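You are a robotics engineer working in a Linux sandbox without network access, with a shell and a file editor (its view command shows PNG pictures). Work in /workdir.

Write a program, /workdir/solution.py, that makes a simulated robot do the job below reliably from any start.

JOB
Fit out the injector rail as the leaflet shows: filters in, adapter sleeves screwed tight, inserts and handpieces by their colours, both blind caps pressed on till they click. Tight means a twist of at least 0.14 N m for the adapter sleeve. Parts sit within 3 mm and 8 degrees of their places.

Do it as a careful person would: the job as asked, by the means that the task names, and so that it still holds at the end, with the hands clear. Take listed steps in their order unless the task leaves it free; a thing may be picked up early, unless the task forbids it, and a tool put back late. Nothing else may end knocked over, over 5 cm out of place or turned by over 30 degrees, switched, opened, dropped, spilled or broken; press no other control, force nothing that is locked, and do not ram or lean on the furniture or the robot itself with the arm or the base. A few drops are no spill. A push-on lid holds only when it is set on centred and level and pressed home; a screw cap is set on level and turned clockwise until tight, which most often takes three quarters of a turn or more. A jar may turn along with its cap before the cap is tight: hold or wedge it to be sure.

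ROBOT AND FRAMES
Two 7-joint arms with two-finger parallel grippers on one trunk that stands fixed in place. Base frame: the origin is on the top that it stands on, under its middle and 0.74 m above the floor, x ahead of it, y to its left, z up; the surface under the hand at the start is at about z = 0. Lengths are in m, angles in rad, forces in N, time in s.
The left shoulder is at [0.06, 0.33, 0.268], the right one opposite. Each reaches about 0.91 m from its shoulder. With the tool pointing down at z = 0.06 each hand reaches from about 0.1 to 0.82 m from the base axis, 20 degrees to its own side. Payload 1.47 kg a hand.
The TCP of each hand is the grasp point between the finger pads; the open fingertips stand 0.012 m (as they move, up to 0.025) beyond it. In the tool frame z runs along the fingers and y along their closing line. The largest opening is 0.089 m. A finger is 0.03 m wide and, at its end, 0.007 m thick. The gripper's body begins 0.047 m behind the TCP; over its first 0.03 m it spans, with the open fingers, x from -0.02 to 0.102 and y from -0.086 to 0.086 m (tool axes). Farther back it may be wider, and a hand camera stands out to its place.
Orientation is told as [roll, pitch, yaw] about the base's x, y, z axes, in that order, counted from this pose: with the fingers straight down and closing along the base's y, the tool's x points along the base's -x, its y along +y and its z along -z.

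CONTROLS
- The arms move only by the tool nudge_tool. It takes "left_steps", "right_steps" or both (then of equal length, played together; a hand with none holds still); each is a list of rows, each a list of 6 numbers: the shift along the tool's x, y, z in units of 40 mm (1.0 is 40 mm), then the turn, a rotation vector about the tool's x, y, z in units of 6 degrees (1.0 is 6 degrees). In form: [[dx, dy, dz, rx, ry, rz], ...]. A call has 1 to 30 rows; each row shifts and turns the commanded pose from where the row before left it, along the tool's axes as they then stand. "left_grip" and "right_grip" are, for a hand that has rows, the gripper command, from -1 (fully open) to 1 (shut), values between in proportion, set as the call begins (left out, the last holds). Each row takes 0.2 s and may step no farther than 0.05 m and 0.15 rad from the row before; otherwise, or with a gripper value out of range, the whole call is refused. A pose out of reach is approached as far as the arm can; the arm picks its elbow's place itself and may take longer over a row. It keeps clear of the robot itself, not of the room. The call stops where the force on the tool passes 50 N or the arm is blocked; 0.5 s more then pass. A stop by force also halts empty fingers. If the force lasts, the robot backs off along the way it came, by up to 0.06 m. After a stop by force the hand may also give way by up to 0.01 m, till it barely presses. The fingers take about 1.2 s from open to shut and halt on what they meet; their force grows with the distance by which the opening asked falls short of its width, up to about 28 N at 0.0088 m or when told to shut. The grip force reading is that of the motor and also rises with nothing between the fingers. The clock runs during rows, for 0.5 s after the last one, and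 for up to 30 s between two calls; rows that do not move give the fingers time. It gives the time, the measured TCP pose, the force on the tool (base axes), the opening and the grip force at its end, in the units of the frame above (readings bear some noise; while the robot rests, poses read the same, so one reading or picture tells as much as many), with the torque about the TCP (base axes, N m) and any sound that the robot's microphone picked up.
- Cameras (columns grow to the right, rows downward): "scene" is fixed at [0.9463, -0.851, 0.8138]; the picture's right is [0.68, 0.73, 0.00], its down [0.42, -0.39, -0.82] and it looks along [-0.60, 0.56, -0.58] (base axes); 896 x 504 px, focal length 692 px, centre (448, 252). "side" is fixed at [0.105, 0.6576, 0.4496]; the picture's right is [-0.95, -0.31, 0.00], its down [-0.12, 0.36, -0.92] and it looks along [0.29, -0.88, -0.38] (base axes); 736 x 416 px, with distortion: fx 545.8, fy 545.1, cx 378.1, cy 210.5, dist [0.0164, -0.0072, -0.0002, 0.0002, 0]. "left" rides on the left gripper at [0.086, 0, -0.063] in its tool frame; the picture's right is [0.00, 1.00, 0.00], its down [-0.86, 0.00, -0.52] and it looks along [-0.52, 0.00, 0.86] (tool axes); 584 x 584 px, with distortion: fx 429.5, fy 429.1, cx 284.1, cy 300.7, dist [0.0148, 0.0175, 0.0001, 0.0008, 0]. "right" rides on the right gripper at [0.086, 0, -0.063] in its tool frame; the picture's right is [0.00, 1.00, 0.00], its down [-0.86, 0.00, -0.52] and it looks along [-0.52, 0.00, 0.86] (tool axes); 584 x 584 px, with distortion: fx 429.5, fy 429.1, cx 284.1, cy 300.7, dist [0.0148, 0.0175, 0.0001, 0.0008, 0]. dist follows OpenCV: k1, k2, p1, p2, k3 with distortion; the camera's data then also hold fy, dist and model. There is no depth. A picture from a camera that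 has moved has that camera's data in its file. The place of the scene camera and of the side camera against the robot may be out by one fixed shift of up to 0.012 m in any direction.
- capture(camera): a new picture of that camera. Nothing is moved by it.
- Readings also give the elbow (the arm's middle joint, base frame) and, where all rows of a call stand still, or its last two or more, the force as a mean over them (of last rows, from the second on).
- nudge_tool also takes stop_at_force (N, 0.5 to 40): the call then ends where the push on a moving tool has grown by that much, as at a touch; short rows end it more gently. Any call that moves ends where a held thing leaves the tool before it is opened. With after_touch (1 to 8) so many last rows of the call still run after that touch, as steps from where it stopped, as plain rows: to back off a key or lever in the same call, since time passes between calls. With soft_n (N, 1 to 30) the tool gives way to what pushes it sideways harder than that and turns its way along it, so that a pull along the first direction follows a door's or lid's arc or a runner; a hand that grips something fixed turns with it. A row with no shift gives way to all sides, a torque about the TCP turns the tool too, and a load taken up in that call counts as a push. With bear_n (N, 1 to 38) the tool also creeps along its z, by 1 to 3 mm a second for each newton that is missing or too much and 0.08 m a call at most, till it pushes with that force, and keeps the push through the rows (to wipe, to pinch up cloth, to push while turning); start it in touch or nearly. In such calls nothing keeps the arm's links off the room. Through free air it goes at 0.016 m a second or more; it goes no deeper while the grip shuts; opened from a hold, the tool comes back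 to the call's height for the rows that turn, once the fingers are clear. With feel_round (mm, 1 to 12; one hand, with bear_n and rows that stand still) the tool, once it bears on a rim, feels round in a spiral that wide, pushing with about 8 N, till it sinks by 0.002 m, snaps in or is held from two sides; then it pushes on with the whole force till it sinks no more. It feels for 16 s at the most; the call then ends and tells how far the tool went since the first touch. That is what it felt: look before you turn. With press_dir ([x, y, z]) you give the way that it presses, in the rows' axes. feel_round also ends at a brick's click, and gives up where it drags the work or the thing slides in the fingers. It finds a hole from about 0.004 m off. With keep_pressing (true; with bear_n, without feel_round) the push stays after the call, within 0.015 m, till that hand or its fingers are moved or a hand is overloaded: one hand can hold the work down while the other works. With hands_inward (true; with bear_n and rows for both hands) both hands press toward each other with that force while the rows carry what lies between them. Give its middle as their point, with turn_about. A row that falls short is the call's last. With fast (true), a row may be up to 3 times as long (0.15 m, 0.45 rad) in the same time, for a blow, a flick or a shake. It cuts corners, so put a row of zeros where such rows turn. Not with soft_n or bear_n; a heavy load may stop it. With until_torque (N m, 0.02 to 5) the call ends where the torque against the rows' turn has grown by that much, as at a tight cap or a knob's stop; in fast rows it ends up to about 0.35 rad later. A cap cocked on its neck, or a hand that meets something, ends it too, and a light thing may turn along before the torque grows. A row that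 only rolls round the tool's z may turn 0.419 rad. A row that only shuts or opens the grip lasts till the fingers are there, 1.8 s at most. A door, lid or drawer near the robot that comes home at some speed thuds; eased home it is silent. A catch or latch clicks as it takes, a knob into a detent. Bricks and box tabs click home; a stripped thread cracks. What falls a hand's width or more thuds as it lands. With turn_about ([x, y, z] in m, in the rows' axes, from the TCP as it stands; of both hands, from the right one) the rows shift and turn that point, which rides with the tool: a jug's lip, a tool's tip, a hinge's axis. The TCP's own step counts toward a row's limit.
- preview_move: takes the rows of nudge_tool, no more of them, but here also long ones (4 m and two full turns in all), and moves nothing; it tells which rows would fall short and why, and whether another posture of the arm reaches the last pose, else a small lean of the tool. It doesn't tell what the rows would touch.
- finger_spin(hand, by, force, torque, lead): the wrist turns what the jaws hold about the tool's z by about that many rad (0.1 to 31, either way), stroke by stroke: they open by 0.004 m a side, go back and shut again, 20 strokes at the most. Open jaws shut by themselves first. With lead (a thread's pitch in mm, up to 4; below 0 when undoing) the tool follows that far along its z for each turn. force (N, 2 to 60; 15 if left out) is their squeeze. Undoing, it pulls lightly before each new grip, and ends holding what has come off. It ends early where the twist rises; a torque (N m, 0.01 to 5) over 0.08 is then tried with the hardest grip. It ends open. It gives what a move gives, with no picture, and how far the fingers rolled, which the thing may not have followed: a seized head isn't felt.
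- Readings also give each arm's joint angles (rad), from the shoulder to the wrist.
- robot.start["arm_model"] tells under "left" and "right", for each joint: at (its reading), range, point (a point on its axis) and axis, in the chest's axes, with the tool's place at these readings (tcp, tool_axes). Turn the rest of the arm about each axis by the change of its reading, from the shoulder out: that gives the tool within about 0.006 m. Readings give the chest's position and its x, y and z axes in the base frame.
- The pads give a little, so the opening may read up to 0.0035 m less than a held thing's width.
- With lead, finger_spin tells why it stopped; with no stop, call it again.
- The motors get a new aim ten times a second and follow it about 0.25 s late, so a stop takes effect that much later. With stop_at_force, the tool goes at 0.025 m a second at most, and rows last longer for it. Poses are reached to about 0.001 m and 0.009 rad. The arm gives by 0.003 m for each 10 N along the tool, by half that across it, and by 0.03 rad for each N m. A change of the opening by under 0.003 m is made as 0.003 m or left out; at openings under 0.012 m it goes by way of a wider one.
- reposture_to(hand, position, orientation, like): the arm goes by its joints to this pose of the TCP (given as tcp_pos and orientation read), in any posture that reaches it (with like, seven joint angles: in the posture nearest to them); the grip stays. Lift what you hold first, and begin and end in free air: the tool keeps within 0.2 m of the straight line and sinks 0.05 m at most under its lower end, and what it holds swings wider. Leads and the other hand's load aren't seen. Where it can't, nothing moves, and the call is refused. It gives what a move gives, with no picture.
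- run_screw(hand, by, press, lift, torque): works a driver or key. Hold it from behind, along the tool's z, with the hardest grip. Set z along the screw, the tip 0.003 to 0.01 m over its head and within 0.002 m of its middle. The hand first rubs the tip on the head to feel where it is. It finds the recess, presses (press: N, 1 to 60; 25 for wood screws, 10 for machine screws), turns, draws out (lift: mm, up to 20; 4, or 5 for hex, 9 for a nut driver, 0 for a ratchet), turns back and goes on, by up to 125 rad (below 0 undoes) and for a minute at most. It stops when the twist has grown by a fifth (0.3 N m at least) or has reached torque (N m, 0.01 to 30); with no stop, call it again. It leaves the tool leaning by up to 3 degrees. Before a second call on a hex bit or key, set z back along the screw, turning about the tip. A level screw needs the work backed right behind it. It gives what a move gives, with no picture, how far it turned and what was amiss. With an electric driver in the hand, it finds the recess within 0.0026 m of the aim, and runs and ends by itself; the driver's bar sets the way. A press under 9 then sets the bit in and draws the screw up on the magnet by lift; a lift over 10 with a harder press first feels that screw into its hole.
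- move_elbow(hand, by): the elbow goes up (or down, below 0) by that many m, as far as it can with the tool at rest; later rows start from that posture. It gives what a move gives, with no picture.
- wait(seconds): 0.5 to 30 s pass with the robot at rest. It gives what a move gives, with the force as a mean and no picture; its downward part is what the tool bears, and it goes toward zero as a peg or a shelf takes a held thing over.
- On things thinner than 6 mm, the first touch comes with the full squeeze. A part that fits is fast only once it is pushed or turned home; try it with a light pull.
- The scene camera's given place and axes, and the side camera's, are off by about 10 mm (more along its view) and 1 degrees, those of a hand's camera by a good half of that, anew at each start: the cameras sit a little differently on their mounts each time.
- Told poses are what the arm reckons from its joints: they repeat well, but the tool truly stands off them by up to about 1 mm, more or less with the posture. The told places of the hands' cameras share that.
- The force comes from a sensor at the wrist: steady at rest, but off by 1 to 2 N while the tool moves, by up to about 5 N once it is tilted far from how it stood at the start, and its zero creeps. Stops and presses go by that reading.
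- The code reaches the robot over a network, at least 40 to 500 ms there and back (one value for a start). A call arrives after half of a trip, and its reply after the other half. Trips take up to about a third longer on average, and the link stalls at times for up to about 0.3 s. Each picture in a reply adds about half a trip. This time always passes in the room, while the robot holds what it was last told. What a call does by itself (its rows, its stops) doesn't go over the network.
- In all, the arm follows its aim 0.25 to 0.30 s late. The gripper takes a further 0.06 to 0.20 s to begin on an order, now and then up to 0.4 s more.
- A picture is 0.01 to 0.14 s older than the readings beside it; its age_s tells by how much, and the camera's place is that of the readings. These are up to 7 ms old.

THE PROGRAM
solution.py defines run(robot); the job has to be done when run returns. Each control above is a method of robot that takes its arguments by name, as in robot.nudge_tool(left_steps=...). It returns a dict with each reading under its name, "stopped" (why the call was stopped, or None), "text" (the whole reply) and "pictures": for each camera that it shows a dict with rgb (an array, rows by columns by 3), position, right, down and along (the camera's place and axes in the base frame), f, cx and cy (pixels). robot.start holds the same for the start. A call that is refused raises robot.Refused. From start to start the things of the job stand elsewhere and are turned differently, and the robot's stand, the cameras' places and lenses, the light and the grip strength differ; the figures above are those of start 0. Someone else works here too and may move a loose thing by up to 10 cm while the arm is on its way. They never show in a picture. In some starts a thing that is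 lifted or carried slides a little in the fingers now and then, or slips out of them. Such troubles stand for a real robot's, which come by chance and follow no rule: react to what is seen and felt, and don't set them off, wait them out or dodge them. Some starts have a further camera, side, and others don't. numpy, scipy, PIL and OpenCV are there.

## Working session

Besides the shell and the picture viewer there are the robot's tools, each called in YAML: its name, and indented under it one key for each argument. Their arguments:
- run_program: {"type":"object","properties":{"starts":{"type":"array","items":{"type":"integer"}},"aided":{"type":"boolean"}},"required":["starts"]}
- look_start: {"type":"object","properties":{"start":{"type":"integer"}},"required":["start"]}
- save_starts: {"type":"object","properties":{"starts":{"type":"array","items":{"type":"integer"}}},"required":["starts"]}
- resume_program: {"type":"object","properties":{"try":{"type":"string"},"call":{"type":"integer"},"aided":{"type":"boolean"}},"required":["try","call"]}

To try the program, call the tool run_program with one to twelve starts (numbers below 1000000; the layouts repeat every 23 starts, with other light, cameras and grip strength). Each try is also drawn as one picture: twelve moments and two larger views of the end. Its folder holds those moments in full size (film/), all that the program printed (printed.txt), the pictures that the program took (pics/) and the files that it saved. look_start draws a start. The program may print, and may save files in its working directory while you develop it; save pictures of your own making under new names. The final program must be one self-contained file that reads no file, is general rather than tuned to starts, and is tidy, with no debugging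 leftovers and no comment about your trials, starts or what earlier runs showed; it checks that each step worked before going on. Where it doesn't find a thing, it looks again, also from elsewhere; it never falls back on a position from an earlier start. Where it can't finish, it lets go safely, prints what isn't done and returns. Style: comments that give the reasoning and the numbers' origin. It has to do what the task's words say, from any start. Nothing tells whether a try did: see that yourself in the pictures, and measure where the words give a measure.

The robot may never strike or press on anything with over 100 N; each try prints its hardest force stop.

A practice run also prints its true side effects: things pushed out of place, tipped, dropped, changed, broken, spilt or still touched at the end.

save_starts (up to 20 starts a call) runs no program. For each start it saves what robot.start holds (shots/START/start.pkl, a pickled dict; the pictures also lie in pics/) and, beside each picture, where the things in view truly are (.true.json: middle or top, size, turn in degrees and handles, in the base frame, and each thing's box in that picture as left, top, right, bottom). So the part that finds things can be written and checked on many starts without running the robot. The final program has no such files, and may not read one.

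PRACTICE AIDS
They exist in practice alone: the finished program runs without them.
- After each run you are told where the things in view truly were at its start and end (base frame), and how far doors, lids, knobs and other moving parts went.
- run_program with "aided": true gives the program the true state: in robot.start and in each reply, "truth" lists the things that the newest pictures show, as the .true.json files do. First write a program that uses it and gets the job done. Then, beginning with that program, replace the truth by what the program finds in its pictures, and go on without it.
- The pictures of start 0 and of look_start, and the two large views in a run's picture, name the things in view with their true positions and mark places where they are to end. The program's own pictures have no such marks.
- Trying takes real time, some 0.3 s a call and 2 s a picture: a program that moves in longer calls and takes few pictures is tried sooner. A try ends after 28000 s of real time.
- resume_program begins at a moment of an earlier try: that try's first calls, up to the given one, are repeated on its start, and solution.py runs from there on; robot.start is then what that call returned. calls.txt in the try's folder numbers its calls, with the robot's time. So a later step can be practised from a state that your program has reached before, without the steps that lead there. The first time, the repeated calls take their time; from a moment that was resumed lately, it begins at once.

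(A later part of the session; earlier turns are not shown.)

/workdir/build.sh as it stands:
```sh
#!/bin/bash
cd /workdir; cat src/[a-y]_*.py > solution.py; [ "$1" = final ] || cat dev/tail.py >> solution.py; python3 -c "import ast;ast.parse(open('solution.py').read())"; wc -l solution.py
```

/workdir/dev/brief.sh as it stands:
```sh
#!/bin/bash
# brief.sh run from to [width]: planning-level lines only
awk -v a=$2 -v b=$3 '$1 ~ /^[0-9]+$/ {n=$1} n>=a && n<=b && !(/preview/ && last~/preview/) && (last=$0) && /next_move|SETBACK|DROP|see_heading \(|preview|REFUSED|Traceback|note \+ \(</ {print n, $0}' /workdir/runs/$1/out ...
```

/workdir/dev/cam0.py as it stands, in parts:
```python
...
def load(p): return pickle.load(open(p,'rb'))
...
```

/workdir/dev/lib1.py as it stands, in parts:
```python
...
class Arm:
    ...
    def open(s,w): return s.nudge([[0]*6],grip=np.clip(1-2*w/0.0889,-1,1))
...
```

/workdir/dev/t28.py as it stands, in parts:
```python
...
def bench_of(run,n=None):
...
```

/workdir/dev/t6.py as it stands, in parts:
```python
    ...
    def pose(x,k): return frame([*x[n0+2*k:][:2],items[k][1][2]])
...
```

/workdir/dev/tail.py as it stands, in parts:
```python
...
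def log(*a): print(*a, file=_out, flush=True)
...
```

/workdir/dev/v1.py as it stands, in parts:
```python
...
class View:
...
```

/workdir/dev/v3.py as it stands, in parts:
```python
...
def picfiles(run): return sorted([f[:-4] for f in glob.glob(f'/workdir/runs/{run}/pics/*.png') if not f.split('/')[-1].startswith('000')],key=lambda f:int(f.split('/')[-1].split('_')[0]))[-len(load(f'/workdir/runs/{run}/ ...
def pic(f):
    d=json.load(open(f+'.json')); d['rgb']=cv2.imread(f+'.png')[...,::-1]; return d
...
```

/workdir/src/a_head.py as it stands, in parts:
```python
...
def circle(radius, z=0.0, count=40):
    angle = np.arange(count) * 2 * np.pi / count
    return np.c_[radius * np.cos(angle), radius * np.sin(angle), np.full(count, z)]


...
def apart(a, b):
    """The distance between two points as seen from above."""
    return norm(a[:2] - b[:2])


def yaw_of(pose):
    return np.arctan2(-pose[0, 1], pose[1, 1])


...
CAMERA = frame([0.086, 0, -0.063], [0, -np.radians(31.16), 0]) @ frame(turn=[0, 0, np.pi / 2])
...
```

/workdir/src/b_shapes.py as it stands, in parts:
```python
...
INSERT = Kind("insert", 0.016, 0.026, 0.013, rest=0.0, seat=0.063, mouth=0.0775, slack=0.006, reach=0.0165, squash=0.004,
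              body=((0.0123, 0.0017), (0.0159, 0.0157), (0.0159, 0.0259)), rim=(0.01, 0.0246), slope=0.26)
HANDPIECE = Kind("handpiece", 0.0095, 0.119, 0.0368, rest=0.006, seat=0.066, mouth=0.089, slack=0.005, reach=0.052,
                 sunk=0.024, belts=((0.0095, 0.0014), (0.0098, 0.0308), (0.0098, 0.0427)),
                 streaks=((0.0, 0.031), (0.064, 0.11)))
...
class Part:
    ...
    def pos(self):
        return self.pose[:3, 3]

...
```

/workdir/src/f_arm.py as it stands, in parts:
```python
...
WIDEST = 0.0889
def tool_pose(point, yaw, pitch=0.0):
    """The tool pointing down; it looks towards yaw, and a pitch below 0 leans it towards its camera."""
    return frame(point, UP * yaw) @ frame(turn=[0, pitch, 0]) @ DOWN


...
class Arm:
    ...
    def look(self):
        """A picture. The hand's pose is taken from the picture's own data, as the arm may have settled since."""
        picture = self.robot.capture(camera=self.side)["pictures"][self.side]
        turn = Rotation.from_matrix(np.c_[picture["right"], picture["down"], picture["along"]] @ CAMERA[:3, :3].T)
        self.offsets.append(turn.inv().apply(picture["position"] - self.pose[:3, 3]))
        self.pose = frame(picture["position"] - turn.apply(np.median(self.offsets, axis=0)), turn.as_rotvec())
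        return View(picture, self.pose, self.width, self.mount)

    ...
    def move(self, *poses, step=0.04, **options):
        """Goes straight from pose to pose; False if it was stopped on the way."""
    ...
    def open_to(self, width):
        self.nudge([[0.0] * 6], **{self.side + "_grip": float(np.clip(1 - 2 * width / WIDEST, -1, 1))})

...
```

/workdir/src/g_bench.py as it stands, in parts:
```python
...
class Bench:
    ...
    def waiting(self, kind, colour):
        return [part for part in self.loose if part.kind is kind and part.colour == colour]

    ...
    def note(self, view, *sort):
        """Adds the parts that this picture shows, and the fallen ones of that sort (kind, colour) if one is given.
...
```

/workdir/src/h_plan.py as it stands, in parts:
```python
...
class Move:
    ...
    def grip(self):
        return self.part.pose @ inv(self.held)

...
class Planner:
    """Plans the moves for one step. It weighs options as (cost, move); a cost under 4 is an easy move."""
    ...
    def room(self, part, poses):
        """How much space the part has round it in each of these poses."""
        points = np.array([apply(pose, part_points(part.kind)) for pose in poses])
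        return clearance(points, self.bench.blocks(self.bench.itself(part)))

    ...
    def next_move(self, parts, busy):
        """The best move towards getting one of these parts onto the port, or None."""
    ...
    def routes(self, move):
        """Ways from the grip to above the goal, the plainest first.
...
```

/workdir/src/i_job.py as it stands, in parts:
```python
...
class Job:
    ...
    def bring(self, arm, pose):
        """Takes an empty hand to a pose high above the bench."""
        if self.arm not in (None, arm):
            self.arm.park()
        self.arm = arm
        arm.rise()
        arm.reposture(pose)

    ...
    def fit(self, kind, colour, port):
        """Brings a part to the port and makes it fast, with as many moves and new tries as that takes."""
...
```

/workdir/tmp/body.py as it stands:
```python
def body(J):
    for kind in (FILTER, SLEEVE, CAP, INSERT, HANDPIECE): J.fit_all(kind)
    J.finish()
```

```bash
cd /workdir && grep -a "find_leaflet" runs/026_start118/out.txt | cut -c1-200; cat > tmp/body3.py <<'E'
def body(J):
    arm = J.arms[1]
    for y in (-0.05, -0.22):
        J.bring(arm, tool_pose([0.25, y, 0.36], 0.0, 0.0)); arm.open_to(WIDEST)
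        arm.move(tool_pose([0.37, y, 0.30], 0.0, -0.45)); arm.look()
E
python3 dev/resume.py 026_start118 0 tmp/body3.py
```

```text
     find_leaflet  -> ([ 0.4652 -0.2069  0.    ]r[-0.004  0.535  0.015] 0.2402) 0.3s
call 50
```

View /workdir/start0/pics/000_left.png

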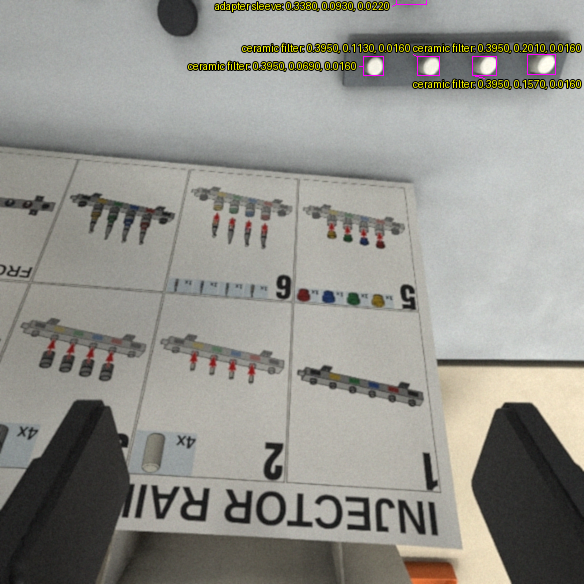

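```bash
cd /workdir && ./build.sh final && cp -r src tmp/src_030 && python3 -m pyflakes solution.py 2>&1 | head; awk 'length > 125' solution.py | wc -l; grep -n -i "start [0-9]\|trial\b\|earlier\|debug\|pickle\|open(" solution.py | head -20; md5sum solution.py
```

```text
1943 solution.py
python3.13: No module named pyflakes
2
481:            poses = [moved(trial) for trial in trials]
0ab45941e431e4d0288af7f32e2059f5  solution.py
```

run_program:
  starts: [124,125,126,127,128,160]

```text
start 124: the program ran to its end; ended at 1297 s after 521 calls; force stops 0; side effects: none; picture: runs/030_start124/film.png
truly, at the start (base frame, m): ceramic filter middle [0.395, 0.201, 0.016], turned -90.0 degrees; red insert middle [0.314, -0.364, 0.013], turned -53.0 degrees; red-banded handpiece middle [0.382, -0.389, 0.063], turned -180.0 degrees; ceramic filter middle [0.395, 0.157, 0.016], turned -90.0 degrees; blue insert middle [0.16, -0.312, 0.013], turned -94.0 degrees; blue-banded handpiece middle [0.382, -0.493, 0.066], turned 180.0 degrees; ceramic filter middle [0.395, 0.113, 0.016], turned -90.0 degrees; green insert middle [0.299, -0.466, 0.013], turned -95.0 degrees; green-banded handpiece middle [0.385, -0.337, 0.066], turned -180.0 degrees; ceramic filter middle [0.395, 0.069, 0.016], turned -90.0 degrees; yellow insert middle [0.234, -0.445, 0.013], turned -75.0 degrees; yellow-banded handpiece middle [0.382, -0.441, 0.06], turned -180.0 degrees; adapter sleeve middle [0.376, -0.011, 0.022], turned -96.0 degrees; adapter sleeve middle [0.163, 0.111, 0.022], turned -119.0 degrees; adapter sleeve middle [0.31, 0.041, 0.022], turned -97.0 degrees; adapter sleeve middle [0.311, 0.125, 0.022], turned -76.0 degrees
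truly, at the end (base frame, m): ceramic filter middle [0.265, -0.23, 0.046], turned -88.0 degrees; red insert middle [0.265, -0.049, 0.076], turned -86.0 degrees; red-banded handpiece middle [0.261, -0.049, 0.122], turned -180.0 degrees; ceramic filter middle [0.265, -0.169, 0.046], turned -90.0 degrees; blue insert middle [0.265, -0.11, 0.076], turned -53.0 degrees; blue-banded handpiece middle [0.262, -0.11, 0.125], turned -180.0 degrees; ceramic filter middle [0.265, -0.05, 0.046], turned -90.0 degrees; green insert middle [0.265, -0.17, 0.076], turned -100.0 degrees; green-banded handpiece middle [0.266, -0.17, 0.125], turned 180.0 degrees; ceramic filter middle [0.265, -0.11, 0.046], turned -90.0 degrees; yellow insert middle [0.265, -0.23, 0.076], turned -77.0 degrees; yellow-banded handpiece middle [0.261, -0.231, 0.119], turned 179.0 degrees; adapter sleeve middle [0.265, -0.11, 0.056], turned -89.0 degrees; adapter sleeve middle [0.265, -0.23, 0.056], turned -78.0 degrees; adapter sleeve middle [0.265, -0.05, 0.056], turned -96.0 degrees; adapter sleeve middle [0.265, -0.17, 0.056], turned -91.0 degrees
red insert: it is not where it was
blue insert: the right arm can't reach all of the way

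start 125: the program ran to its end; ended at 1366 s after 527 calls; force stops 0; side effects: none; picture: runs/030_start125/film.png
truly, at the start (base frame, m): ceramic filter middle [0.395, 0.201, 0.016], turned -90.0 degrees; red insert middle [0.184, -0.413, 0.013], turned -79.0 degrees; red-banded handpiece middle [0.382, -0.389, 0.063], turned -180.0 degrees; ceramic filter middle [0.395, 0.157, 0.016], turned -90.0 degrees; blue insert middle [0.322, -0.325, 0.013], turned -113.0 degrees; blue-banded handpiece middle [0.382, -0.493, 0.066], turned -180.0 degrees; ceramic filter middle [0.395, 0.113, 0.016], turned -90.0 degrees; green insert middle [0.315, -0.435, 0.013], turned -87.0 degrees; green-banded handpiece middle [0.385, -0.337, 0.066], turned -180.0 degrees; ceramic filter middle [0.395, 0.069, 0.016], turned -90.0 degrees; yellow insert middle [0.252, -0.481, 0.013], turned -90.0 degrees; yellow-banded handpiece middle [0.382, -0.441, 0.06], turned -180.0 degrees; adapter sleeve middle [0.376, -0.022, 0.022], turned -68.0 degrees; adapter sleeve middle [0.164, 0.094, 0.022], turned -116.0 degrees; adapter sleeve middle [0.275, 0.116, 0.022], turned -56.0 degrees; adapter sleeve middle [0.333, 0.136, 0.022], turned -111.0 degrees
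truly, at the end (base frame, m): ceramic filter middle [0.265, -0.23, 0.046], turned -90.0 degrees; red insert middle [0.265, -0.049, 0.076], turned -57.0 degrees; red-banded handpiece middle [0.261, -0.049, 0.122], turned 180.0 degrees; ceramic filter middle [0.265, -0.169, 0.046], turned -90.0 degrees; blue insert middle [0.266, -0.11, 0.076], turned -73.0 degrees; blue-banded handpiece middle [0.263, -0.11, 0.125], turned 179.0 degrees; ceramic filter middle [0.265, -0.049, 0.046], turned -90.0 degrees; green insert middle [0.265, -0.17, 0.076], turned -48.0 degrees; green-banded handpiece middle [0.264, -0.169, 0.125], turned -180.0 degrees; ceramic filter middle [0.265, -0.11, 0.046], turned -90.0 degrees; yellow insert middle [0.265, -0.23, 0.076], turned -87.0 degrees; yellow-banded handpiece middle [0.262, -0.23, 0.119], turned 180.0 degrees; adapter sleeve middle [0.265, -0.11, 0.056], turned -65.0 degrees; adapter sleeve middle [0.265, -0.23, 0.056], turned -75.0 degrees; adapter sleeve middle [0.265, -0.17, 0.056], turned 26.0 degrees; adapter sleeve middle [0.265, -0.05, 0.056], turned -104.0 degrees
sleeve: it is not where it was
yellow insert: the right arm did not get through: stopped in row 1 (right hand): the held thing left the tool; the commanded pose is now the measured one

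start 126: the program ran to its end; ended at 1254 s after 509 calls; force stops 0; side effects: none; picture: runs/030_start126/film.png
truly, at the start (base frame, m): ceramic filter middle [0.395, 0.2, 0.016], turned -89.0 degrees; red insert middle [0.177, -0.319, 0.013], turned -104.0 degrees; red-banded handpiece middle [0.382, -0.389, 0.063], turned -180.0 degrees; ceramic filter middle [0.395, 0.157, 0.016], turned -90.0 degrees; blue insert middle [0.21, -0.387, 0.013], turned -74.0 degrees; blue-banded handpiece middle [0.382, -0.493, 0.066], turned 180.0 degrees; ceramic filter middle [0.395, 0.113, 0.016], turned -90.0 degrees; green insert middle [0.323, -0.432, 0.013], turned -104.0 degrees; green-banded handpiece middle [0.385, -0.337, 0.066], turned -180.0 degrees; ceramic filter middle [0.395, 0.069, 0.016], turned -90.0 degrees; yellow insert middle [0.221, -0.471, 0.013], turned -121.0 degrees; yellow-banded handpiece middle [0.382, -0.441, 0.06], turned -180.0 degrees; adapter sleeve middle [0.169, 0.062, 0.022], turned -90.0 degrees; adapter sleeve middle [0.242, 0.157, 0.022], turned -62.0 degrees; adapter sleeve middle [0.351, 0.0, 0.022], turned -59.0 degrees; adapter sleeve middle [0.313, 0.074, 0.022], turned -103.0 degrees
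truly, at the end (base frame, m): ceramic filter middle [0.265, -0.23, 0.046], turned -108.0 degrees; red insert middle [0.264, -0.05, 0.076], turned -96.0 degrees; red-banded handpiece middle [0.261, -0.05, 0.122], turned 180.0 degrees; ceramic filter middle [0.265, -0.169, 0.046], turned -90.0 degrees; blue insert middle [0.265, -0.11, 0.076], turned -73.0 degrees; blue-banded handpiece middle [0.262, -0.111, 0.125], turned 180.0 degrees; ceramic filter middle [0.266, -0.05, 0.046], turned -90.0 degrees; green insert middle [0.265, -0.17, 0.076], turned -145.0 degrees; green-banded handpiece middle [0.265, -0.17, 0.125], turned -179.0 degrees; ceramic filter middle [0.265, -0.109, 0.046], turned -90.0 degrees; yellow insert middle [0.265, -0.23, 0.076], turned -122.0 degrees; yellow-banded handpiece middle [0.262, -0.229, 0.119], turned 180.0 degrees; adapter sleeve middle [0.265, -0.17, 0.056], turned -90.0 degrees; adapter sleeve middle [0.265, -0.23, 0.056], turned -74.0 degrees; adapter sleeve middle [0.265, -0.11, 0.056], turned -53.0 degrees; adapter sleeve middle [0.265, -0.05, 0.056], turned -103.0 degrees

start 127: the program ran to its end; ended at 1393 s after 578 calls; force stops 0; side effects: none; picture: runs/030_start127/film.png
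truly, at the start (base frame, m): ceramic filter middle [0.395, 0.201, 0.016], turned -90.0 degrees; red insert middle [0.38, -0.274, 0.013], turned -77.0 degrees; red-banded handpiece middle [0.382, -0.389, 0.063], turned -180.0 degrees; ceramic filter middle [0.395, 0.157, 0.016], turned -90.0 degrees; blue insert middle [0.232, -0.357, 0.013], turned -60.0 degrees; blue-banded handpiece middle [0.382, -0.493, 0.066], turned 180.0 degrees; ceramic filter middle [0.395, 0.113, 0.016], turned -90.0 degrees; green insert middle [0.316, -0.437, 0.013], turned -70.0 degrees; green-banded handpiece middle [0.385, -0.337, 0.066], turned -180.0 degrees; ceramic filter middle [0.395, 0.069, 0.016], turned -90.0 degrees; yellow insert middle [0.114, -0.471, 0.013], turned -94.0 degrees; yellow-banded handpiece middle [0.382, -0.441, 0.06], turned -180.0 degrees; adapter sleeve middle [0.229, 0.028, 0.022], turned -80.0 degrees; adapter sleeve middle [0.149, 0.036, 0.022], turned -94.0 degrees; adapter sleeve middle [0.354, 0.05, 0.022], turned -74.0 degrees; adapter sleeve middle [0.337, 0.193, 0.022], turned -60.0 degrees
truly, at the end (base frame, m): ceramic filter middle [0.265, -0.23, 0.046], turned -90.0 degrees; red insert middle [0.265, -0.05, 0.076], turned -38.0 degrees; red-banded handpiece middle [0.262, -0.051, 0.122], turned -180.0 degrees; ceramic filter middle [0.265, -0.11, 0.046], turned -90.0 degrees; blue insert middle [0.265, -0.11, 0.076], turned -22.0 degrees; blue-banded handpiece middle [0.262, -0.11, 0.125], turned 180.0 degrees; ceramic filter middle [0.265, -0.049, 0.046], turned -90.0 degrees; green insert middle [0.265, -0.17, 0.076], turned -27.0 degrees; green-banded handpiece middle [0.265, -0.17, 0.125], turned -180.0 degrees; ceramic filter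 middle [0.265, -0.169, 0.046], turned -110.0 degrees; yellow insert middle [0.265, -0.231, 0.076], turned -94.0 degrees; yellow-banded handpiece middle [0.262, -0.231, 0.119], turned -180.0 degrees; adapter sleeve middle [0.265, -0.17, 0.056], turned -91.0 degrees; adapter sleeve middle [0.265, -0.23, 0.056], turned 145.0 degrees; adapter sleeve middle [0.265, -0.05, 0.056], turned -69.0 degrees; adapter sleeve middle [0.265, -0.11, 0.056], turned -52.0 degrees
sleeve: it slipped out of the fingers
red insert: it is not where it was

start 128: the program ran to its end; ended at 1177 s after 496 calls; force stops 0; side effects: none; picture: runs/030_start128/film.png
truly, at the start (base frame, m): ceramic filter middle [0.395, 0.201, 0.016], turned -90.0 degrees; red insert middle [0.304, -0.364, 0.013], turned -58.0 degrees; red-banded handpiece middle [0.382, -0.389, 0.063], turned -180.0 degrees; ceramic filter middle [0.395, 0.157, 0.016], turned -90.0 degrees; blue insert middle [0.195, -0.295, 0.013], turned -128.0 degrees; blue-banded handpiece middle [0.382, -0.493, 0.066], turned 180.0 degrees; ceramic filter middle [0.395, 0.113, 0.016], turned -90.0 degrees; green insert middle [0.183, -0.358, 0.013], turned -125.0 degrees; green-banded handpiece middle [0.385, -0.337, 0.066], turned -180.0 degrees; ceramic filter middle [0.395, 0.069, 0.016], turned -90.0 degrees; yellow insert middle [0.134, -0.419, 0.013], turned -92.0 degrees; yellow-banded handpiece middle [0.382, -0.441, 0.06], turned -180.0 degrees; adapter sleeve middle [0.154, 0.086, 0.022], turned -111.0 degrees; adapter sleeve middle [0.266, 0.111, 0.022], turned -112.0 degrees; adapter sleeve middle [0.389, -0.032, 0.022], turned -54.0 degrees; adapter sleeve middle [0.335, 0.217, 0.022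], turned -81.0 degrees
truly, at the end (base frame, m): ceramic filter middle [0.265, -0.231, 0.046], turned -90.0 degrees; red insert middle [0.265, -0.05, 0.076], turned -60.0 degrees; red-banded handpiece middle [0.261, -0.051, 0.122], turned -179.0 degrees; ceramic filter middle [0.265, -0.17, 0.046], turned -90.0 degrees; blue insert middle [0.265, -0.111, 0.076], turned -65.0 degrees; blue-banded handpiece middle [0.262, -0.111, 0.125], turned -180.0 degrees; ceramic filter middle [0.266, -0.05, 0.046], turned -90.0 degrees; green insert middle [0.265, -0.17, 0.076], turned -44.0 degrees; green-banded handpiece middle [0.264, -0.17, 0.125], turned 180.0 degrees; ceramic filter middle [0.265, -0.11, 0.046], turned -90.0 degrees; yellow insert middle [0.265, -0.23, 0.076], turned -75.0 degrees; yellow-banded handpiece middle [0.262, -0.23, 0.119], turned -179.0 degrees; adapter sleeve middle [0.265, -0.23, 0.056], turned -130.0 degrees; adapter sleeve middle [0.265, -0.11, 0.056], turned -133.0 degrees; adapter sleeve middle [0.265, -0.05, 0.056], turned -48.0 degrees; adapter sleeve middle [0.265, -0.17, 0.056], turned -80.0 degrees

start 160: the program ran to its end; ended at 1786 s after 746 calls; force stops 0; side effects: none; picture: runs/030_start160/film.png
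truly, at the start (base frame, m): ceramic filter middle [0.563, 0.287, 0.016], turned -135.0 degrees; red insert middle [0.126, -0.045, 0.013], turned -153.0 degrees; red-banded handpiece middle [0.136, -0.121, 0.063], turned 135.0 degrees; ceramic filter middle [0.532, 0.256, 0.016], turned -135.0 degrees; blue insert middle [0.039, 0.08, 0.013], turned -145.0 degrees; blue-banded handpiece middle [0.063, -0.194, 0.066], turned 135.0 degrees; ceramic filter middle [0.501, 0.225, 0.016], turned -135.0 degrees; green insert middle [0.062, -0.117, 0.013], turned -143.0 degrees; green-banded handpiece middle [0.175, -0.086, 0.066], turned 135.0 degrees; ceramic filter middle [0.47, 0.194, 0.016], turned -135.0 degrees; yellow insert middle [-0.088, 0.01, 0.013], turned -142.0 degrees; yellow-banded handpiece middle [0.1, -0.158, 0.06], turned 135.0 degrees; adapter sleeve middle [0.349, 0.39, 0.022], turned -119.0 degrees; adapter sleeve middle [0.421, 0.403, 0.022], turned -108.0 degrees; adapter sleeve middle [0.301, 0.321, 0.022], turned -150.0 degrees; adapter sleeve middle [0.406, 0.304, 0.022], turned -134.0 degrees
truly, at the end (base frame, m): ceramic filter middle [0.209, 0.116, 0.046], turned -135.0 degrees; red insert middle [0.294, 0.202, 0.076], turned 166.0 degrees; red-banded handpiece middle [0.292, 0.205, 0.122], turned 134.0 degrees; ceramic filter middle [0.166, 0.074, 0.046], turned -135.0 degrees; blue insert middle [0.251, 0.159, 0.076], turned -167.0 degrees; blue-banded handpiece middle [0.248, 0.162, 0.125], turned 135.0 degrees; ceramic filter middle [0.251, 0.159, 0.046], turned -135.0 degrees; green insert middle [0.209, 0.116, 0.076], turned 78.0 degrees; green-banded handpiece middle [0.209, 0.116, 0.125], turned 135.0 degrees; ceramic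 filter middle [0.294, 0.201, 0.046], turned -135.0 degrees; yellow insert middle [0.166, 0.074, 0.076], turned -80.0 degrees; yellow-banded handpiece middle [0.164, 0.076, 0.119], turned 135.0 degrees; adapter sleeve middle [0.209, 0.117, 0.056], turned -157.0 degrees; adapter sleeve middle [0.251, 0.159, 0.056], turned -108.0 degrees; adapter sleeve middle [0.166, 0.074, 0.056], turned 170.0 degrees; adapter sleeve middle [0.293, 0.201, 0.056], turned -134.0 degrees
red insert: it is not where it was
red insert: the right arm can't reach all of the way
red insert: the right arm can't reach all of the way
red insert: the right arm can't reach all of the way
red insert: the right arm can't reach all of the way
red insert: the right arm can't reach all of the way
red insert: the right arm can't reach all of the way
red insert: the right arm can't reach all of the way
red insert: the right arm can't reach all of the way
red insert: the right arm can't reach all of the way
red insert: the right arm can't reach all of the way
red insert: the right arm can't reach all of the way
red insert: the right arm can't reach all of the way
red insert: the right arm can't reach all of the way
red insert: the right arm can't reach all of the way
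red insert: the right arm can't reach all of the way
red insert: the right arm can't reach all of the way
red insert: the right arm can't reach all of the way
red insert: the right arm can't reach all of the way
red insert: the right arm can't reach all of the way
green insert: the right arm can't reach all of the way
green insert: it does not lie as it seemed to from afar
green insert: the left arm can't get there: it found no way there; nothing moved
red handpiece: the left arm can't reach all of the way
red handpiece: it does not lie as it seemed to from afar
red handpiece: it does not lie as it seemed to from afar
red handpiece: it does not lie as it seemed to from afar
red handpiece: it does not lie as it seemed to from afar
red handpiece: it does not lie as it seemed to from afar
yellow handpiece: the left arm can't get there: it found no way there; nothing moved
yellow handpiece: the left arm can't get there: it found no way there; nothing moved
```

```bash
cd /workdir && ./build.sh
```

```text
2036 solution.py
```

run_program:
  starts: [160,183]

```text
start 160: the program ran to its end; ended at 1335 s after 555 calls; force stops 0; side effects: none; picture: runs/031_start160/film.png
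truly, at the start (base frame, m): ceramic filter middle [0.563, 0.287, 0.016], turned -135.0 degrees; red insert middle [0.126, -0.045, 0.013], turned -153.0 degrees; red-banded handpiece middle [0.136, -0.121, 0.063], turned 135.0 degrees; ceramic filter middle [0.532, 0.256, 0.016], turned -135.0 degrees; blue insert middle [0.039, 0.08, 0.013], turned -145.0 degrees; blue-banded handpiece middle [0.063, -0.194, 0.066], turned 135.0 degrees; ceramic filter middle [0.501, 0.225, 0.016], turned -135.0 degrees; green insert middle [0.062, -0.117, 0.013], turned -143.0 degrees; green-banded handpiece middle [0.175, -0.086, 0.066], turned 135.0 degrees; ceramic filter middle [0.47, 0.194, 0.016], turned -135.0 degrees; yellow insert middle [-0.088, 0.01, 0.013], turned -142.0 degrees; yellow-banded handpiece middle [0.1, -0.158, 0.06], turned 135.0 degrees; adapter sleeve middle [0.349, 0.39, 0.022], turned -119.0 degrees; adapter sleeve middle [0.421, 0.403, 0.022], turned -108.0 degrees; adapter sleeve middle [0.301, 0.321, 0.022], turned -150.0 degrees; adapter sleeve middle [0.406, 0.304, 0.022], turned -134.0 degrees
truly, at the end (base frame, m): ceramic filter middle [0.251, 0.158, 0.046], turned -133.0 degrees; red insert middle [0.294, 0.201, 0.076], turned -164.0 degrees; red-banded handpiece middle [0.292, 0.204, 0.122], turned 135.0 degrees; ceramic filter middle [0.166, 0.074, 0.046], turned -135.0 degrees; blue insert middle [0.251, 0.16, 0.076], turned -165.0 degrees; blue-banded handpiece middle [0.248, 0.162, 0.125], turned 134.0 degrees; ceramic filter middle [0.208, 0.116, 0.046], turned -135.0 degrees; green insert middle [0.209, 0.117, 0.076], turned -103.0 degrees; green-banded handpiece middle [0.209, 0.117, 0.125], turned 135.0 degrees; ceramic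 filter middle [0.293, 0.202, 0.046], turned -135.0 degrees; yellow insert middle [0.166, 0.074, 0.076], turned -79.0 degrees; yellow-banded handpiece middle [0.164, 0.075, 0.119], turned 134.0 degrees; adapter sleeve middle [0.209, 0.117, 0.056], turned -159.0 degrees; adapter sleeve middle [0.251, 0.159, 0.056], turned -108.0 degrees; adapter sleeve middle [0.166, 0.074, 0.056], turned 170.0 degrees; adapter sleeve middle [0.293, 0.201, 0.056], turned -134.0 degrees
green insert: it does not lie as it seemed to from afar
yellow handpiece: the left arm can't get there: it found no way there; nothing moved
yellow handpiece: the left arm can't get there: it found no way there; nothing moved

start 183: the program ran to its end; ended at 1373 s after 564 calls; force stops 0; side effects: none; picture: runs/031_start183/film.png
truly, at the start (base frame, m): ceramic filter middle [0.563, 0.287, 0.016], turned -135.0 degrees; red insert middle [0.126, -0.045, 0.013], turned -153.0 degrees; red-banded handpiece middle [0.136, -0.121, 0.063], turned 135.0 degrees; ceramic filter middle [0.532, 0.256, 0.016], turned -135.0 degrees; blue insert middle [0.039, 0.08, 0.013], turned -145.0 degrees; blue-banded handpiece middle [0.063, -0.194, 0.066], turned 135.0 degrees; ceramic filter middle [0.501, 0.225, 0.016], turned -135.0 degrees; green insert middle [0.062, -0.117, 0.013], turned -143.0 degrees; green-banded handpiece middle [0.175, -0.086, 0.066], turned 135.0 degrees; ceramic filter middle [0.47, 0.194, 0.016], turned -135.0 degrees; yellow insert middle [-0.088, 0.01, 0.013], turned -142.0 degrees; yellow-banded handpiece middle [0.1, -0.158, 0.06], turned 135.0 degrees; adapter sleeve middle [0.349, 0.39, 0.022], turned -119.0 degrees; adapter sleeve middle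 [0.421, 0.403, 0.022], turned -108.0 degrees; adapter sleeve middle [0.301, 0.321, 0.022], turned -150.0 degrees; adapter sleeve middle [0.406, 0.304, 0.022], turned -134.0 degrees
truly, at the end (base frame, m): ceramic filter middle [0.251, 0.159, 0.046], turned -135.0 degrees; red insert middle [0.294, 0.201, 0.076], turned -159.0 degrees; red-banded handpiece middle [0.292, 0.203, 0.122], turned 135.0 degrees; ceramic filter middle [0.293, 0.201, 0.046], turned -135.0 degrees; blue insert middle [0.251, 0.159, 0.076], turned -166.0 degrees; blue-banded handpiece middle [0.249, 0.161, 0.125], turned 135.0 degrees; ceramic filter middle [0.166, 0.074, 0.046], turned -135.0 degrees; green insert middle [0.208, 0.117, 0.076], turned -123.0 degrees; green-banded handpiece middle [0.208, 0.117, 0.125], turned 135.0 degrees; ceramic filter middle [0.208, 0.116, 0.046], turned -135.0 degrees; yellow insert middle [0.166, 0.074, 0.076], turned -84.0 degrees; yellow-banded handpiece middle [0.163, 0.076, 0.119], turned 135.0 degrees; adapter sleeve middle [0.209, 0.117, 0.056], turned -77.0 degrees; adapter sleeve middle [0.251, 0.159, 0.056], turned -106.0 degrees; adapter sleeve middle [0.166, 0.074, 0.056], turned 157.0 degrees; adapter sleeve middle [0.293, 0.201, 0.056], turned -129.0 degrees
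green insert: it does not lie as it seemed to from afar
red handpiece: the left arm can't reach all of the way
blue handpiece: the right arm can't get there: it found no way there; nothing moved
yellow handpiece: the left arm can't get there: it found no way there; nothing moved
yellow handpiece: the left arm can't get there: it found no way there; nothing moved
```

```bash
cd /workdir && ./build.sh final; awk '{printf "%s", ($4=="capture"?"c":$4=="preview_move"?"P":$4=="reposture_to"?"R":$4=="finger_spin"?"S":".")} NR%100==0{print " " NR}' runs/030_start160/calls.txt; echo; cat dev/t28.py | head -20; cat dev/t63.py; dev/brief.sh 031_start183 280 600 240 | head -40
```

```text
1943 solution.py
.R.RRcRRcR.Rc.Rc.Rc.Rc.RR.Rc.Rc.Rc.Rc.RR.cRcRcRcRcP...c....c.....c.RcP...c....c.....c.RcP...c....c.. 100
...c.RcP...c....c...c......c.RcP...c....c.......SS.......c.RcP...c....c.......SS.......c.RcP...c.... 200
c.......SS.......c.RcP...c....c.......SS.......c.RcP...c....c............c.RcP...c....c............c 300
.RcP...c..RR.cRcRcPPPPPPRcPRcRcRcRRRRRcRR.cRRcRRcRcRcRcRcRcRRcRcPPPPPPRcRcRcPRcPPPPPRcPPPPPPRcRcRcRc 400
RcPRcPPPPPPRcPPPPPPRcRcPPPPPRRcP...c....c...c............c.RRcPPPPPPRcP...c..RRRRRcP...c....c....... 500
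.....c.RRcP...c....c............c.RcP...c....c............c.RcPPPPPPRRcP...c..RcP...c..RcP...c..RcP. 600
..c..RcP...c..RcP...c....c.....c.RcP...c....c.....RRcP...c....c.....c.RcP...c....c.....c.RRcP...c... 700
.c.....RcP...c....c.....c.R.cccccR
from v3 import *
import v3
def bench_of(run,n=None):
    G=load(f'/workdir/runs/{run}/log.pkl'); s=int(run.split('start')[1])
    class R: start=load(f'/workdir/shots/{s%23}/start.pkl')
    J=Job(R); B=J.bench; S=G['snaps'][max(G['snaps']) if n is None else n]; B.rail=G['rail']
    K = {k.name: k for k in (FILTER, SLEEVE, CAP, INSERT, HANDPIECE)}; P = lambda ps: [Part(K[k], c, p, s) for k, c, p, s in ps]
    B.loose, B.fitted, B.holders, B.boards, B.clearings = P(S['loose']), P(S['fitted']), S['holders'], S['boards'], (S['clearings'] if isinstance(S['clearings'],set) else set())
    B.ports = {a: S['ports'][a.side] for a in J.arms}
    for a in J.arms: a.mount=G['mounts'][a.side]
    return J,B
if __name__=='__main__':
    J,B=bench_of('015_start103')
    V,G=runviews('015_start103',lambda l:l['n'] in (140,152))
    for v in V:
        B.screened(v,B.loose); print(v.pos,[round(float(clearance(np.array([v.pos]),[b])),4) for b in B.boards])
        for h in (79,79.5,80,80.3,81):
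            p=Part(HANDPIECE,'red',lying_pose(np.array([0.4038,-0.0785,0.0095]),np.radians(h)))
            r=locate(v,p,0.008); print(v.n,h,v.shows(apply(p.pose,part_points(HANDPIECE))).mean(),r and (r.mark,r.score))
# offline planner over all layouts (truth places); optional random shoves
from t28 import *
def play(s,rng=None):
    J,B=bench_of('022_start137' if s==22 else '022_start108',0)
    B.fence_off(); R=B.rail; caps=[p for p in B.loose if p.kind is CAP]; B.loose=[]
    for name,c in truth(s):
        kind=FILTER if 'filter' in name else SLEEVE if 'sleeve' in name else INSERT if 'insert' in name else HANDPIECE if 'handp' in name else None
        if kind is None: continue
        col=next((k for k in HUES if name.startswith(k)),'')
        pos=np.array([c[0],c[1],kind.rest])
        if kind is HANDPIECE and col!='green': pos+=R[:3,0]*0.003
        B.loose.append(Part(kind,col,frame(pos,UP*yaw_of(R))))
    B.clearings={c for c in B.clearings if all(apart(np.array(c),p.pos)>0.05 for p in B.loose)}
    mid=list(enumerate(['red','blue','green','yellow'],1))
    steps=[(k,'',p) for k in (FILTER,SLEEVE) for p,_ in mid]+[(CAP,'',0),(CAP,'',5)]+[(k,c,p) for k in (INSERT,HANDPIECE) for p,c in mid]
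    out=[]; arm=J.arms[0]
    for kind,col,port in steps:
        if kind is not CAP:
            P=Planner(J.arms,B,port); txt=''
            for _ in range(6):
                m=P.next_move(B.waiting(kind,col),arm)
                if m is None: txt+='NONE'; break
                if next(P.routes(m),None) is None: txt+='noroute,'; P.failed.append(m); continue
                arm=m.arm; B.loose.remove(m.part); p=round(np.degrees(np.arcsin(m.grip[2,0])))
                if m.port is None: B.loose.append(m.target); P.detours+=1; txt+=f'shift{p},'; continue
                if abs(p)>20: txt+=f'p{p}'
                if kind is HANDPIECE and abs(np.sin((m.target.heading-yaw_of(R))/2))>0.01: txt+='TURNED'
                break
            if txt: out.append(f'{col[:1]}{kind.name[0]}:{txt}')
        B.fitted.append(B.seated(arm,kind,col,port))
    print(s,' '.join(out),flush=True)
if __name__=='__main__':
    for s in map(int,sys.argv[1:]): play(s)
296 Move(left <red insert [0.125 -0.044 0.] 1.00> y125p0r0 -> <red insert [0.292 0.201 0.063]> y125p0r0 w 0.032) 0.9s
327 Move(left <blue insert [0.038 0.080 0.] 1.00> y-145p-18r0 -> <blue insert [0.250 0.158 0.063]> y-165p-18r0 w 0.032) 1.2s
330 note + (<yellow insert [-0.087 0.010 0.] 0.96>) - () 2.4s
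353 Move(right <green insert [0.061 -0.114 0.] 1.00> y155p0r0 -> <green insert [0.208 0.116 0.063]> y-165p0r0 w 0.032) 1.2s
363 take SETBACK it does not lie as it seemed to from afar
363 Move(right <green insert [0.062 -0.116 0.] 1.00> y155p10r0 -> <green insert [0.208 0.116 0.063]> y175p10r0 w 0.032) 1.1s
389 Move(left <yellow insert [-0.087 0.010 0.] 0.96> y-65p-42r-0 -> <yellow insert [0.165 0.074 0.063]> y-5p-42r-0 w 0.032) 3.9s
421 Move(left <red handpiece [0.137 -0.1216] 0.88 h-45 t90> y135p-18r-0 -> <red handpiece [0.293 0.200 0.066] h-45 t90> y135p-18r-0 w 0.019) 3.8s
425 425 preview left hand would fall short: row 1, 2, 3, 4, 5 (row 1: the arm would meet the other arm; short by 0.051 m and 0.0 rad; another posture of the arm reaches the last pose)
430 take SETBACK the left arm can't reach all of the way
430 Move(right <red handpiece [0.137 -0.1216] 0.88 h-45 t90> y165p0r0 -> <red handpiece [0.293 0.201 0.066] h-45 t90> y165p0r0 w 0.019) 3.8s
454 Move(right <blue handpiece [0.063 -0.195] 0.68 h-45 t90> y-25p-26r0 -> <blue handpiece [0.314 0.053 0.] h-0 t90> y20p-26r0 w 0.019) 3.3s
456 456 reposture_to transfer/take/bring/reposture REFUSED it found no way there; nothing moved
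456 take SETBACK the right arm can't get there: it found no way there; nothing moved
456 Move(right <blue handpiece [0.063 -0.195] 0.68 h-45 t90> y-35p-26r0 -> <blue handpiece [0.257 -0.003 0.] h-160 t90> y-150p-26r0 w 0.019) 3.3s
473 Move(left <blue handpiece [0.257 -0.003 0.] h-160 t90> y-10p0r0 -> <blue handpiece [0.251 0.159 0.066] h-45 t90> y105p0r0 w 0.019) 0.9s
493 Move(left <green handpiece [0.174 -0.0856] 0.62 h-45 t90> y105p0r0 -> <green handpiece [0.207 0.116 0.066] h-45 t90> y105p0r0 w 0.019) 0.8s
516 Move(left <yellow handpiece [0.100 -0.1586] 0.88 h-45 t90> y115p0r0 -> <yellow handpiece [0.165 0.074 0.066] h-45 t90> y115p0r0 w 0.019) 0.8s
518 518 reposture_to transfer/take/bring/reposture REFUSED it found no way there; nothing moved
518 take SETBACK the left arm can't get there: it found no way there; nothing moved
518 Move(left <yellow handpiece [0.100 -0.1586] 0.88 h-45 t90> y-15p0r0 -> <yellow handpiece [0.165 0.074 0.066] h-45 t90> y-15p0r0 w 0.019) 1.0s
519 519 reposture_to transfer/take/bring/reposture REFUSED it found no way there; nothing moved
519 take SETBACK the left arm can't get there: it found no way there; nothing moved
519 Move(right <yellow handpiece [0.100 -0.1586] 0.88 h-45 t90> y-45p-10r0 -> <yellow handpiece [0.371 0.109 0.] h-80 t90> y-80p-10r0 w 0.019) 3.2s
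536 Move(right <yellow handpiece [0.371 0.109 0.] h-80 t90> y-110p0r0 -> <yellow handpiece [0.165 0.074 0.066] h-45 t90> y-75p0r0 w 0.019) 0.3s
```

```bash
cd /workdir && cat > dev/t74.py <<'E'
# offline planner: layout 22, one insert shoved by up to 10 cm
from t28 import *
def play(n,col,port,shift):
    J,B=bench_of('031_start160',n)
    part=B.waiting(INSERT,col)[0]; part.pose[:2,3]+=shift
    P=Planner(J.arms,B,port)
    if P.room(part,[part.pose])[0]<0.008: return
    B.clearings={c for c in B.clearings if apart(np.array(c),part.pos)>0.05}
    txt=''; arm=J.arms[0]; t=time.time()
    for _ in range(10):
        m=P.next_move(B.waiting(INSERT,col),arm)
        if m is None: txt+='NONE'; break
        d=f'{m.arm.side[0]}y{np.degrees(yaw_of(m.grip)):.0f}p{np.degrees(np.arcsin(m.grip[2,0])):.0f}>{np.degrees(yaw_of(m.goal)):.0f}'
        if next(P.routes(m),None) is None: txt+=f'noroute({d}),'; P.failed.append(m); continue
        arm=m.arm; B.loose.remove(m.part)
        if m.port is None: B.loose.append(m.target); P.detours+=1; txt+=f'shift({d}),'; continue
        txt+=d; break
    print(col,part.pos[:2],txt,f'{time.time()-t:.0f}s',flush=True)
n,col,port={'r':(10,'red',1),'b':(11,'blue',2),'g':(12,'green',3),'y':(13,'yellow',4)}[sys.argv[1]]
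for s in np.vstack([circle(0.05,count=6),circle(0.09,count=12)])[:,:2]: play(n,col,port,s)
E
cd dev; (python3 t74.py r > ../tmp/o_r.txt; python3 t74.py b > ../tmp/o_b.txt) & (python3 t74.py g > ../tmp/o_g.txt; python3 t74.py y > ../tmp/o_y.txt); wait; cat ../tmp/o_[rbgy].txt | grep "noroute\|NONE\|shift" | cut -c1-260; cat ../tmp/o_[rbgy].txt | wc -l; cd ..; cat > tmp/body4.py <<'E'
def body(J):
    J.arm = min(J.arms, key=lambda a: a.pose[2, 3])
    J.fit(HANDPIECE, 'red', 1)
E
python3 dev/resume.py 031_start160 14 tmp/body4.py
```

```text
yellow [-0.1134 -0.0323] noroute(ly55p-18>75),noroute(ry55p-18>-165),ly15p-26>-5 8s
yellow [-0.0634 -0.0323] noroute(ly55p-34>75),ry55p-34>115 9s
yellow [-0.1334 -0.067 ] noroute(ly45p-10>65),ry25p-10>25 3s
36
call 427
```

resume_program:
  try: "030_start160"
  call: 559

```text
start 160: the program ran to its end; ended at 1500 s after 19 calls; force stops 0; side effects: none; picture: runs/032_start160/film.png
truly, at the start (base frame, m): ceramic filter middle [0.563, 0.287, 0.016], turned -135.0 degrees; red insert middle [0.126, -0.045, 0.013], turned -153.0 degrees; red-banded handpiece middle [0.136, -0.121, 0.063], turned 135.0 degrees; ceramic filter middle [0.532, 0.256, 0.016], turned -135.0 degrees; blue insert middle [0.039, 0.08, 0.013], turned -145.0 degrees; blue-banded handpiece middle [0.063, -0.194, 0.066], turned 135.0 degrees; ceramic filter middle [0.501, 0.225, 0.016], turned -135.0 degrees; green insert middle [0.062, -0.117, 0.013], turned -143.0 degrees; green-banded handpiece middle [0.175, -0.086, 0.066], turned 135.0 degrees; ceramic filter middle [0.47, 0.194, 0.016], turned -135.0 degrees; yellow insert middle [-0.088, 0.01, 0.013], turned -142.0 degrees; yellow-banded handpiece middle [0.1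, -0.158, 0.06], turned 135.0 degrees; adapter sleeve middle [0.349, 0.39, 0.022], turned -119.0 degrees; adapter sleeve middle [0.421, 0.403, 0.022], turned -108.0 degrees; adapter sleeve middle [0.301, 0.321, 0.022], turned -150.0 degrees; adapter sleeve middle [0.406, 0.304, 0.022], turned -134.0 degrees
truly, at the end (base frame, m): ceramic filter middle [0.209, 0.116, 0.046], turned -135.0 degrees; red insert middle [0.293, 0.202, 0.076], turned 166.0 degrees; red-banded handpiece middle [0.291, 0.205, 0.122], turned 135.0 degrees; ceramic filter middle [0.166, 0.074, 0.046], turned -135.0 degrees; blue insert middle [0.251, 0.159, 0.076], turned -165.0 degrees; blue-banded handpiece middle [0.063, -0.194, 0.066], turned 135.0 degrees; ceramic filter middle [0.251, 0.159, 0.046], turned -135.0 degrees; green insert middle [0.209, 0.117, 0.076], turned 83.0 degrees; green-banded handpiece middle [0.175, -0.086, 0.066], turned 135.0 degrees; ceramic filter middle [0.294, 0.201, 0.046], turned -135.0 degrees; yellow insert middle [0.166, 0.075, 0.076], turned -81.0 degrees; yellow-banded handpiece middle [0.1, -0.158, 0.06], turned 135.0 degrees; adapter sleeve middle [0.209, 0.117, 0.056], turned -157.0 degrees; adapter sleeve middle [0.251, 0.159, 0.056], turned -108.0 degrees; adapter sleeve middle [0.166, 0.074, 0.056], turned 170.0 degrees; adapter sleeve middle [0.293, 0.201, 0.056], turned -134.0 degrees
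```

```bash
cd /workdir && ./build.sh final; ls runs/030_start160/pics | grep png | sed -n '1,8p;70,84p' | tr '\n' ' '; cat > dev/t75.py <<'E'
from t28 import *
def plain_views(run,ref):
    """views of a run without log, with the mounts and offsets of another run of that start"""
    G=load(f'/workdir/runs/{ref}/log.pkl'); off={}
    for l,f in zip(G['views'],picfiles(ref)): off[l['side']]=l['hand'][:3,:3].T@(np.array(json.load(open(f+'.json'))['position'])-l['hand'][:3,3])
    out=[]
    for f in sorted(glob.glob(f'/workdir/runs/{run}/pics/*.png'),key=lambda f:int(f.split('/')[-1].split('_')[0])):
        n,side=f.split('/')[-1][:-4].split('_'); n=int(n)
        if n==0: continue
        def make(f=f,side=side,n=n,w=WIDEST):
            p=pic(f[:-4]); h=np.eye(4); h[:3,:3]=Rotation.from_matrix(np.c_[p['right'],p['down'],p['along']]@CAMERA[:3,:3].T).as_matrix(); h[:3,3]=p['position']-h[:3,:3]@off[side]
            v=View(p,h,w,G['mounts'][side]); v.n=n; v.side=side; return v
        out.append((n,make))
    return out
if __name__=='__main__':
    J,B=bench_of('031_start160',10); B.wanted={INSERT,HANDPIECE}; B.loose=[p for p in B.loose if p.kind in B.wanted and str(p)!='red insert']
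    fmt=lambda p:f'<{p} {p.mark} {p.score:.2f} {p.stance}>'
    for n,make in plain_views('030_start160','031_start160'):
        if 300<n<610:
            v=make(w=0.046)
            if v.pos[2]<0.3: print(n,'close',v.side,v.hand[:3,3],round(np.degrees(yaw_of(v.hand))),round(np.degrees(np.arcsin(v.hand[2,0])))); continue
            old=list(B.loose); B.note(v)
            if old!=B.loose: print(n,v.side,'+',*[fmt(p) for p in B.loose if p not in old],'-',*[fmt(p) for p in old if p not in B.loose])
E
cd dev; python3 t75.py
```

```text
1943 solution.py
000_left.png 000_right.png 000_scene.png 000_side.png 008_right.png 012_left.png 017_left.png 020_left.png 392_left.png 397_right.png 402_left.png 405_left.png 407_left.png 409_left.png 411_left.png 413_left.png 416_right.png 418_right.png 426_right.png 429_right.png 431_right.png 434_right.png 441_right.png 303 close left [0.3357 0.2443 0.1323] 85 0
317 close left [0.3358 0.244  0.128 ] 85 0
320 left + <red insert [ 0.1258 -0.0444  0.013 ] 1.00 1> -
325 close left [0.238  0.0906 0.0755] 135 0
330 close left [0.1232 0.0329 0.1322] 175 0
344 close left [0.1236 0.0328 0.1286] 175 0
352 close left [ 0.1255 -0.0437  0.0811] 125 0
358 right + <red insert [ 0.0946 -0.0899  0.013 ] 1.00 1> -
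493 close left [0.0554 0.0925 0.082 ] -145 -18
498 close left [0.2583 0.1619 0.1751] -165 -18
502 close left [0.2576 0.1612 0.1759] -165 -18
515 close left [0.2506 0.1592 0.1637] -166 0
533 close right [ 0.0417 -0.1128  0.0823] 175 18
550 close right [ 0.0325 -0.114   0.0821] -5 -26
555 close right [0.2185 0.1227 0.1754] -145 -26
568 close right [0.2081 0.1147 0.163 ] -145 0
578 close left [-0.11    0.0583  0.0814] -65 -42
583 close left [0.1508 0.0765 0.1755] -5 -42
596 close left [0.1666 0.0745 0.163 ] -5 0
604 close left [ 0.0949 -0.09    0.0811] 125 0
```

```bash
cd /workdir/dev; sed -i 's/if 300<n<610:/if n==358 or 598<n<700:/' t75.py; python3 t75.py; sed 's/^for s in np.vstack.*/play(n,col,port,np.array([-0.031,-0.0455]))/' t74.py > t76.py; python3 t76.py r
```

```text
358 right + <red insert [ 0.0946 -0.0899  0.013 ] 1.00 1> -
604 close left [ 0.0949 -0.09    0.0811] 125 0
610 close left [0.2926 0.2018 0.1739] 85 0
623 close left [0.2921 0.2003 0.1635] 85 0
640 close right [ 0.1378 -0.1216  0.1801] -15 0
649 close right [ 0.1393 -0.1226  0.1798] -75 0
658 close right [ 0.1391 -0.1228  0.18  ] -15 0
668 close right [ 0.1391 -0.1231  0.18  ] -75 0
677 close right [ 0.1392 -0.1233  0.1796] -15 0
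686 close right [ 0.1394 -0.1222  0.18  ] -75 0
691 close right [0.2933 0.2025 0.22  ] -75 0
697 close right [0.294  0.2022 0.231 ] -75 0
red [ 0.0943 -0.0899] ry15p-34>135 5s
```

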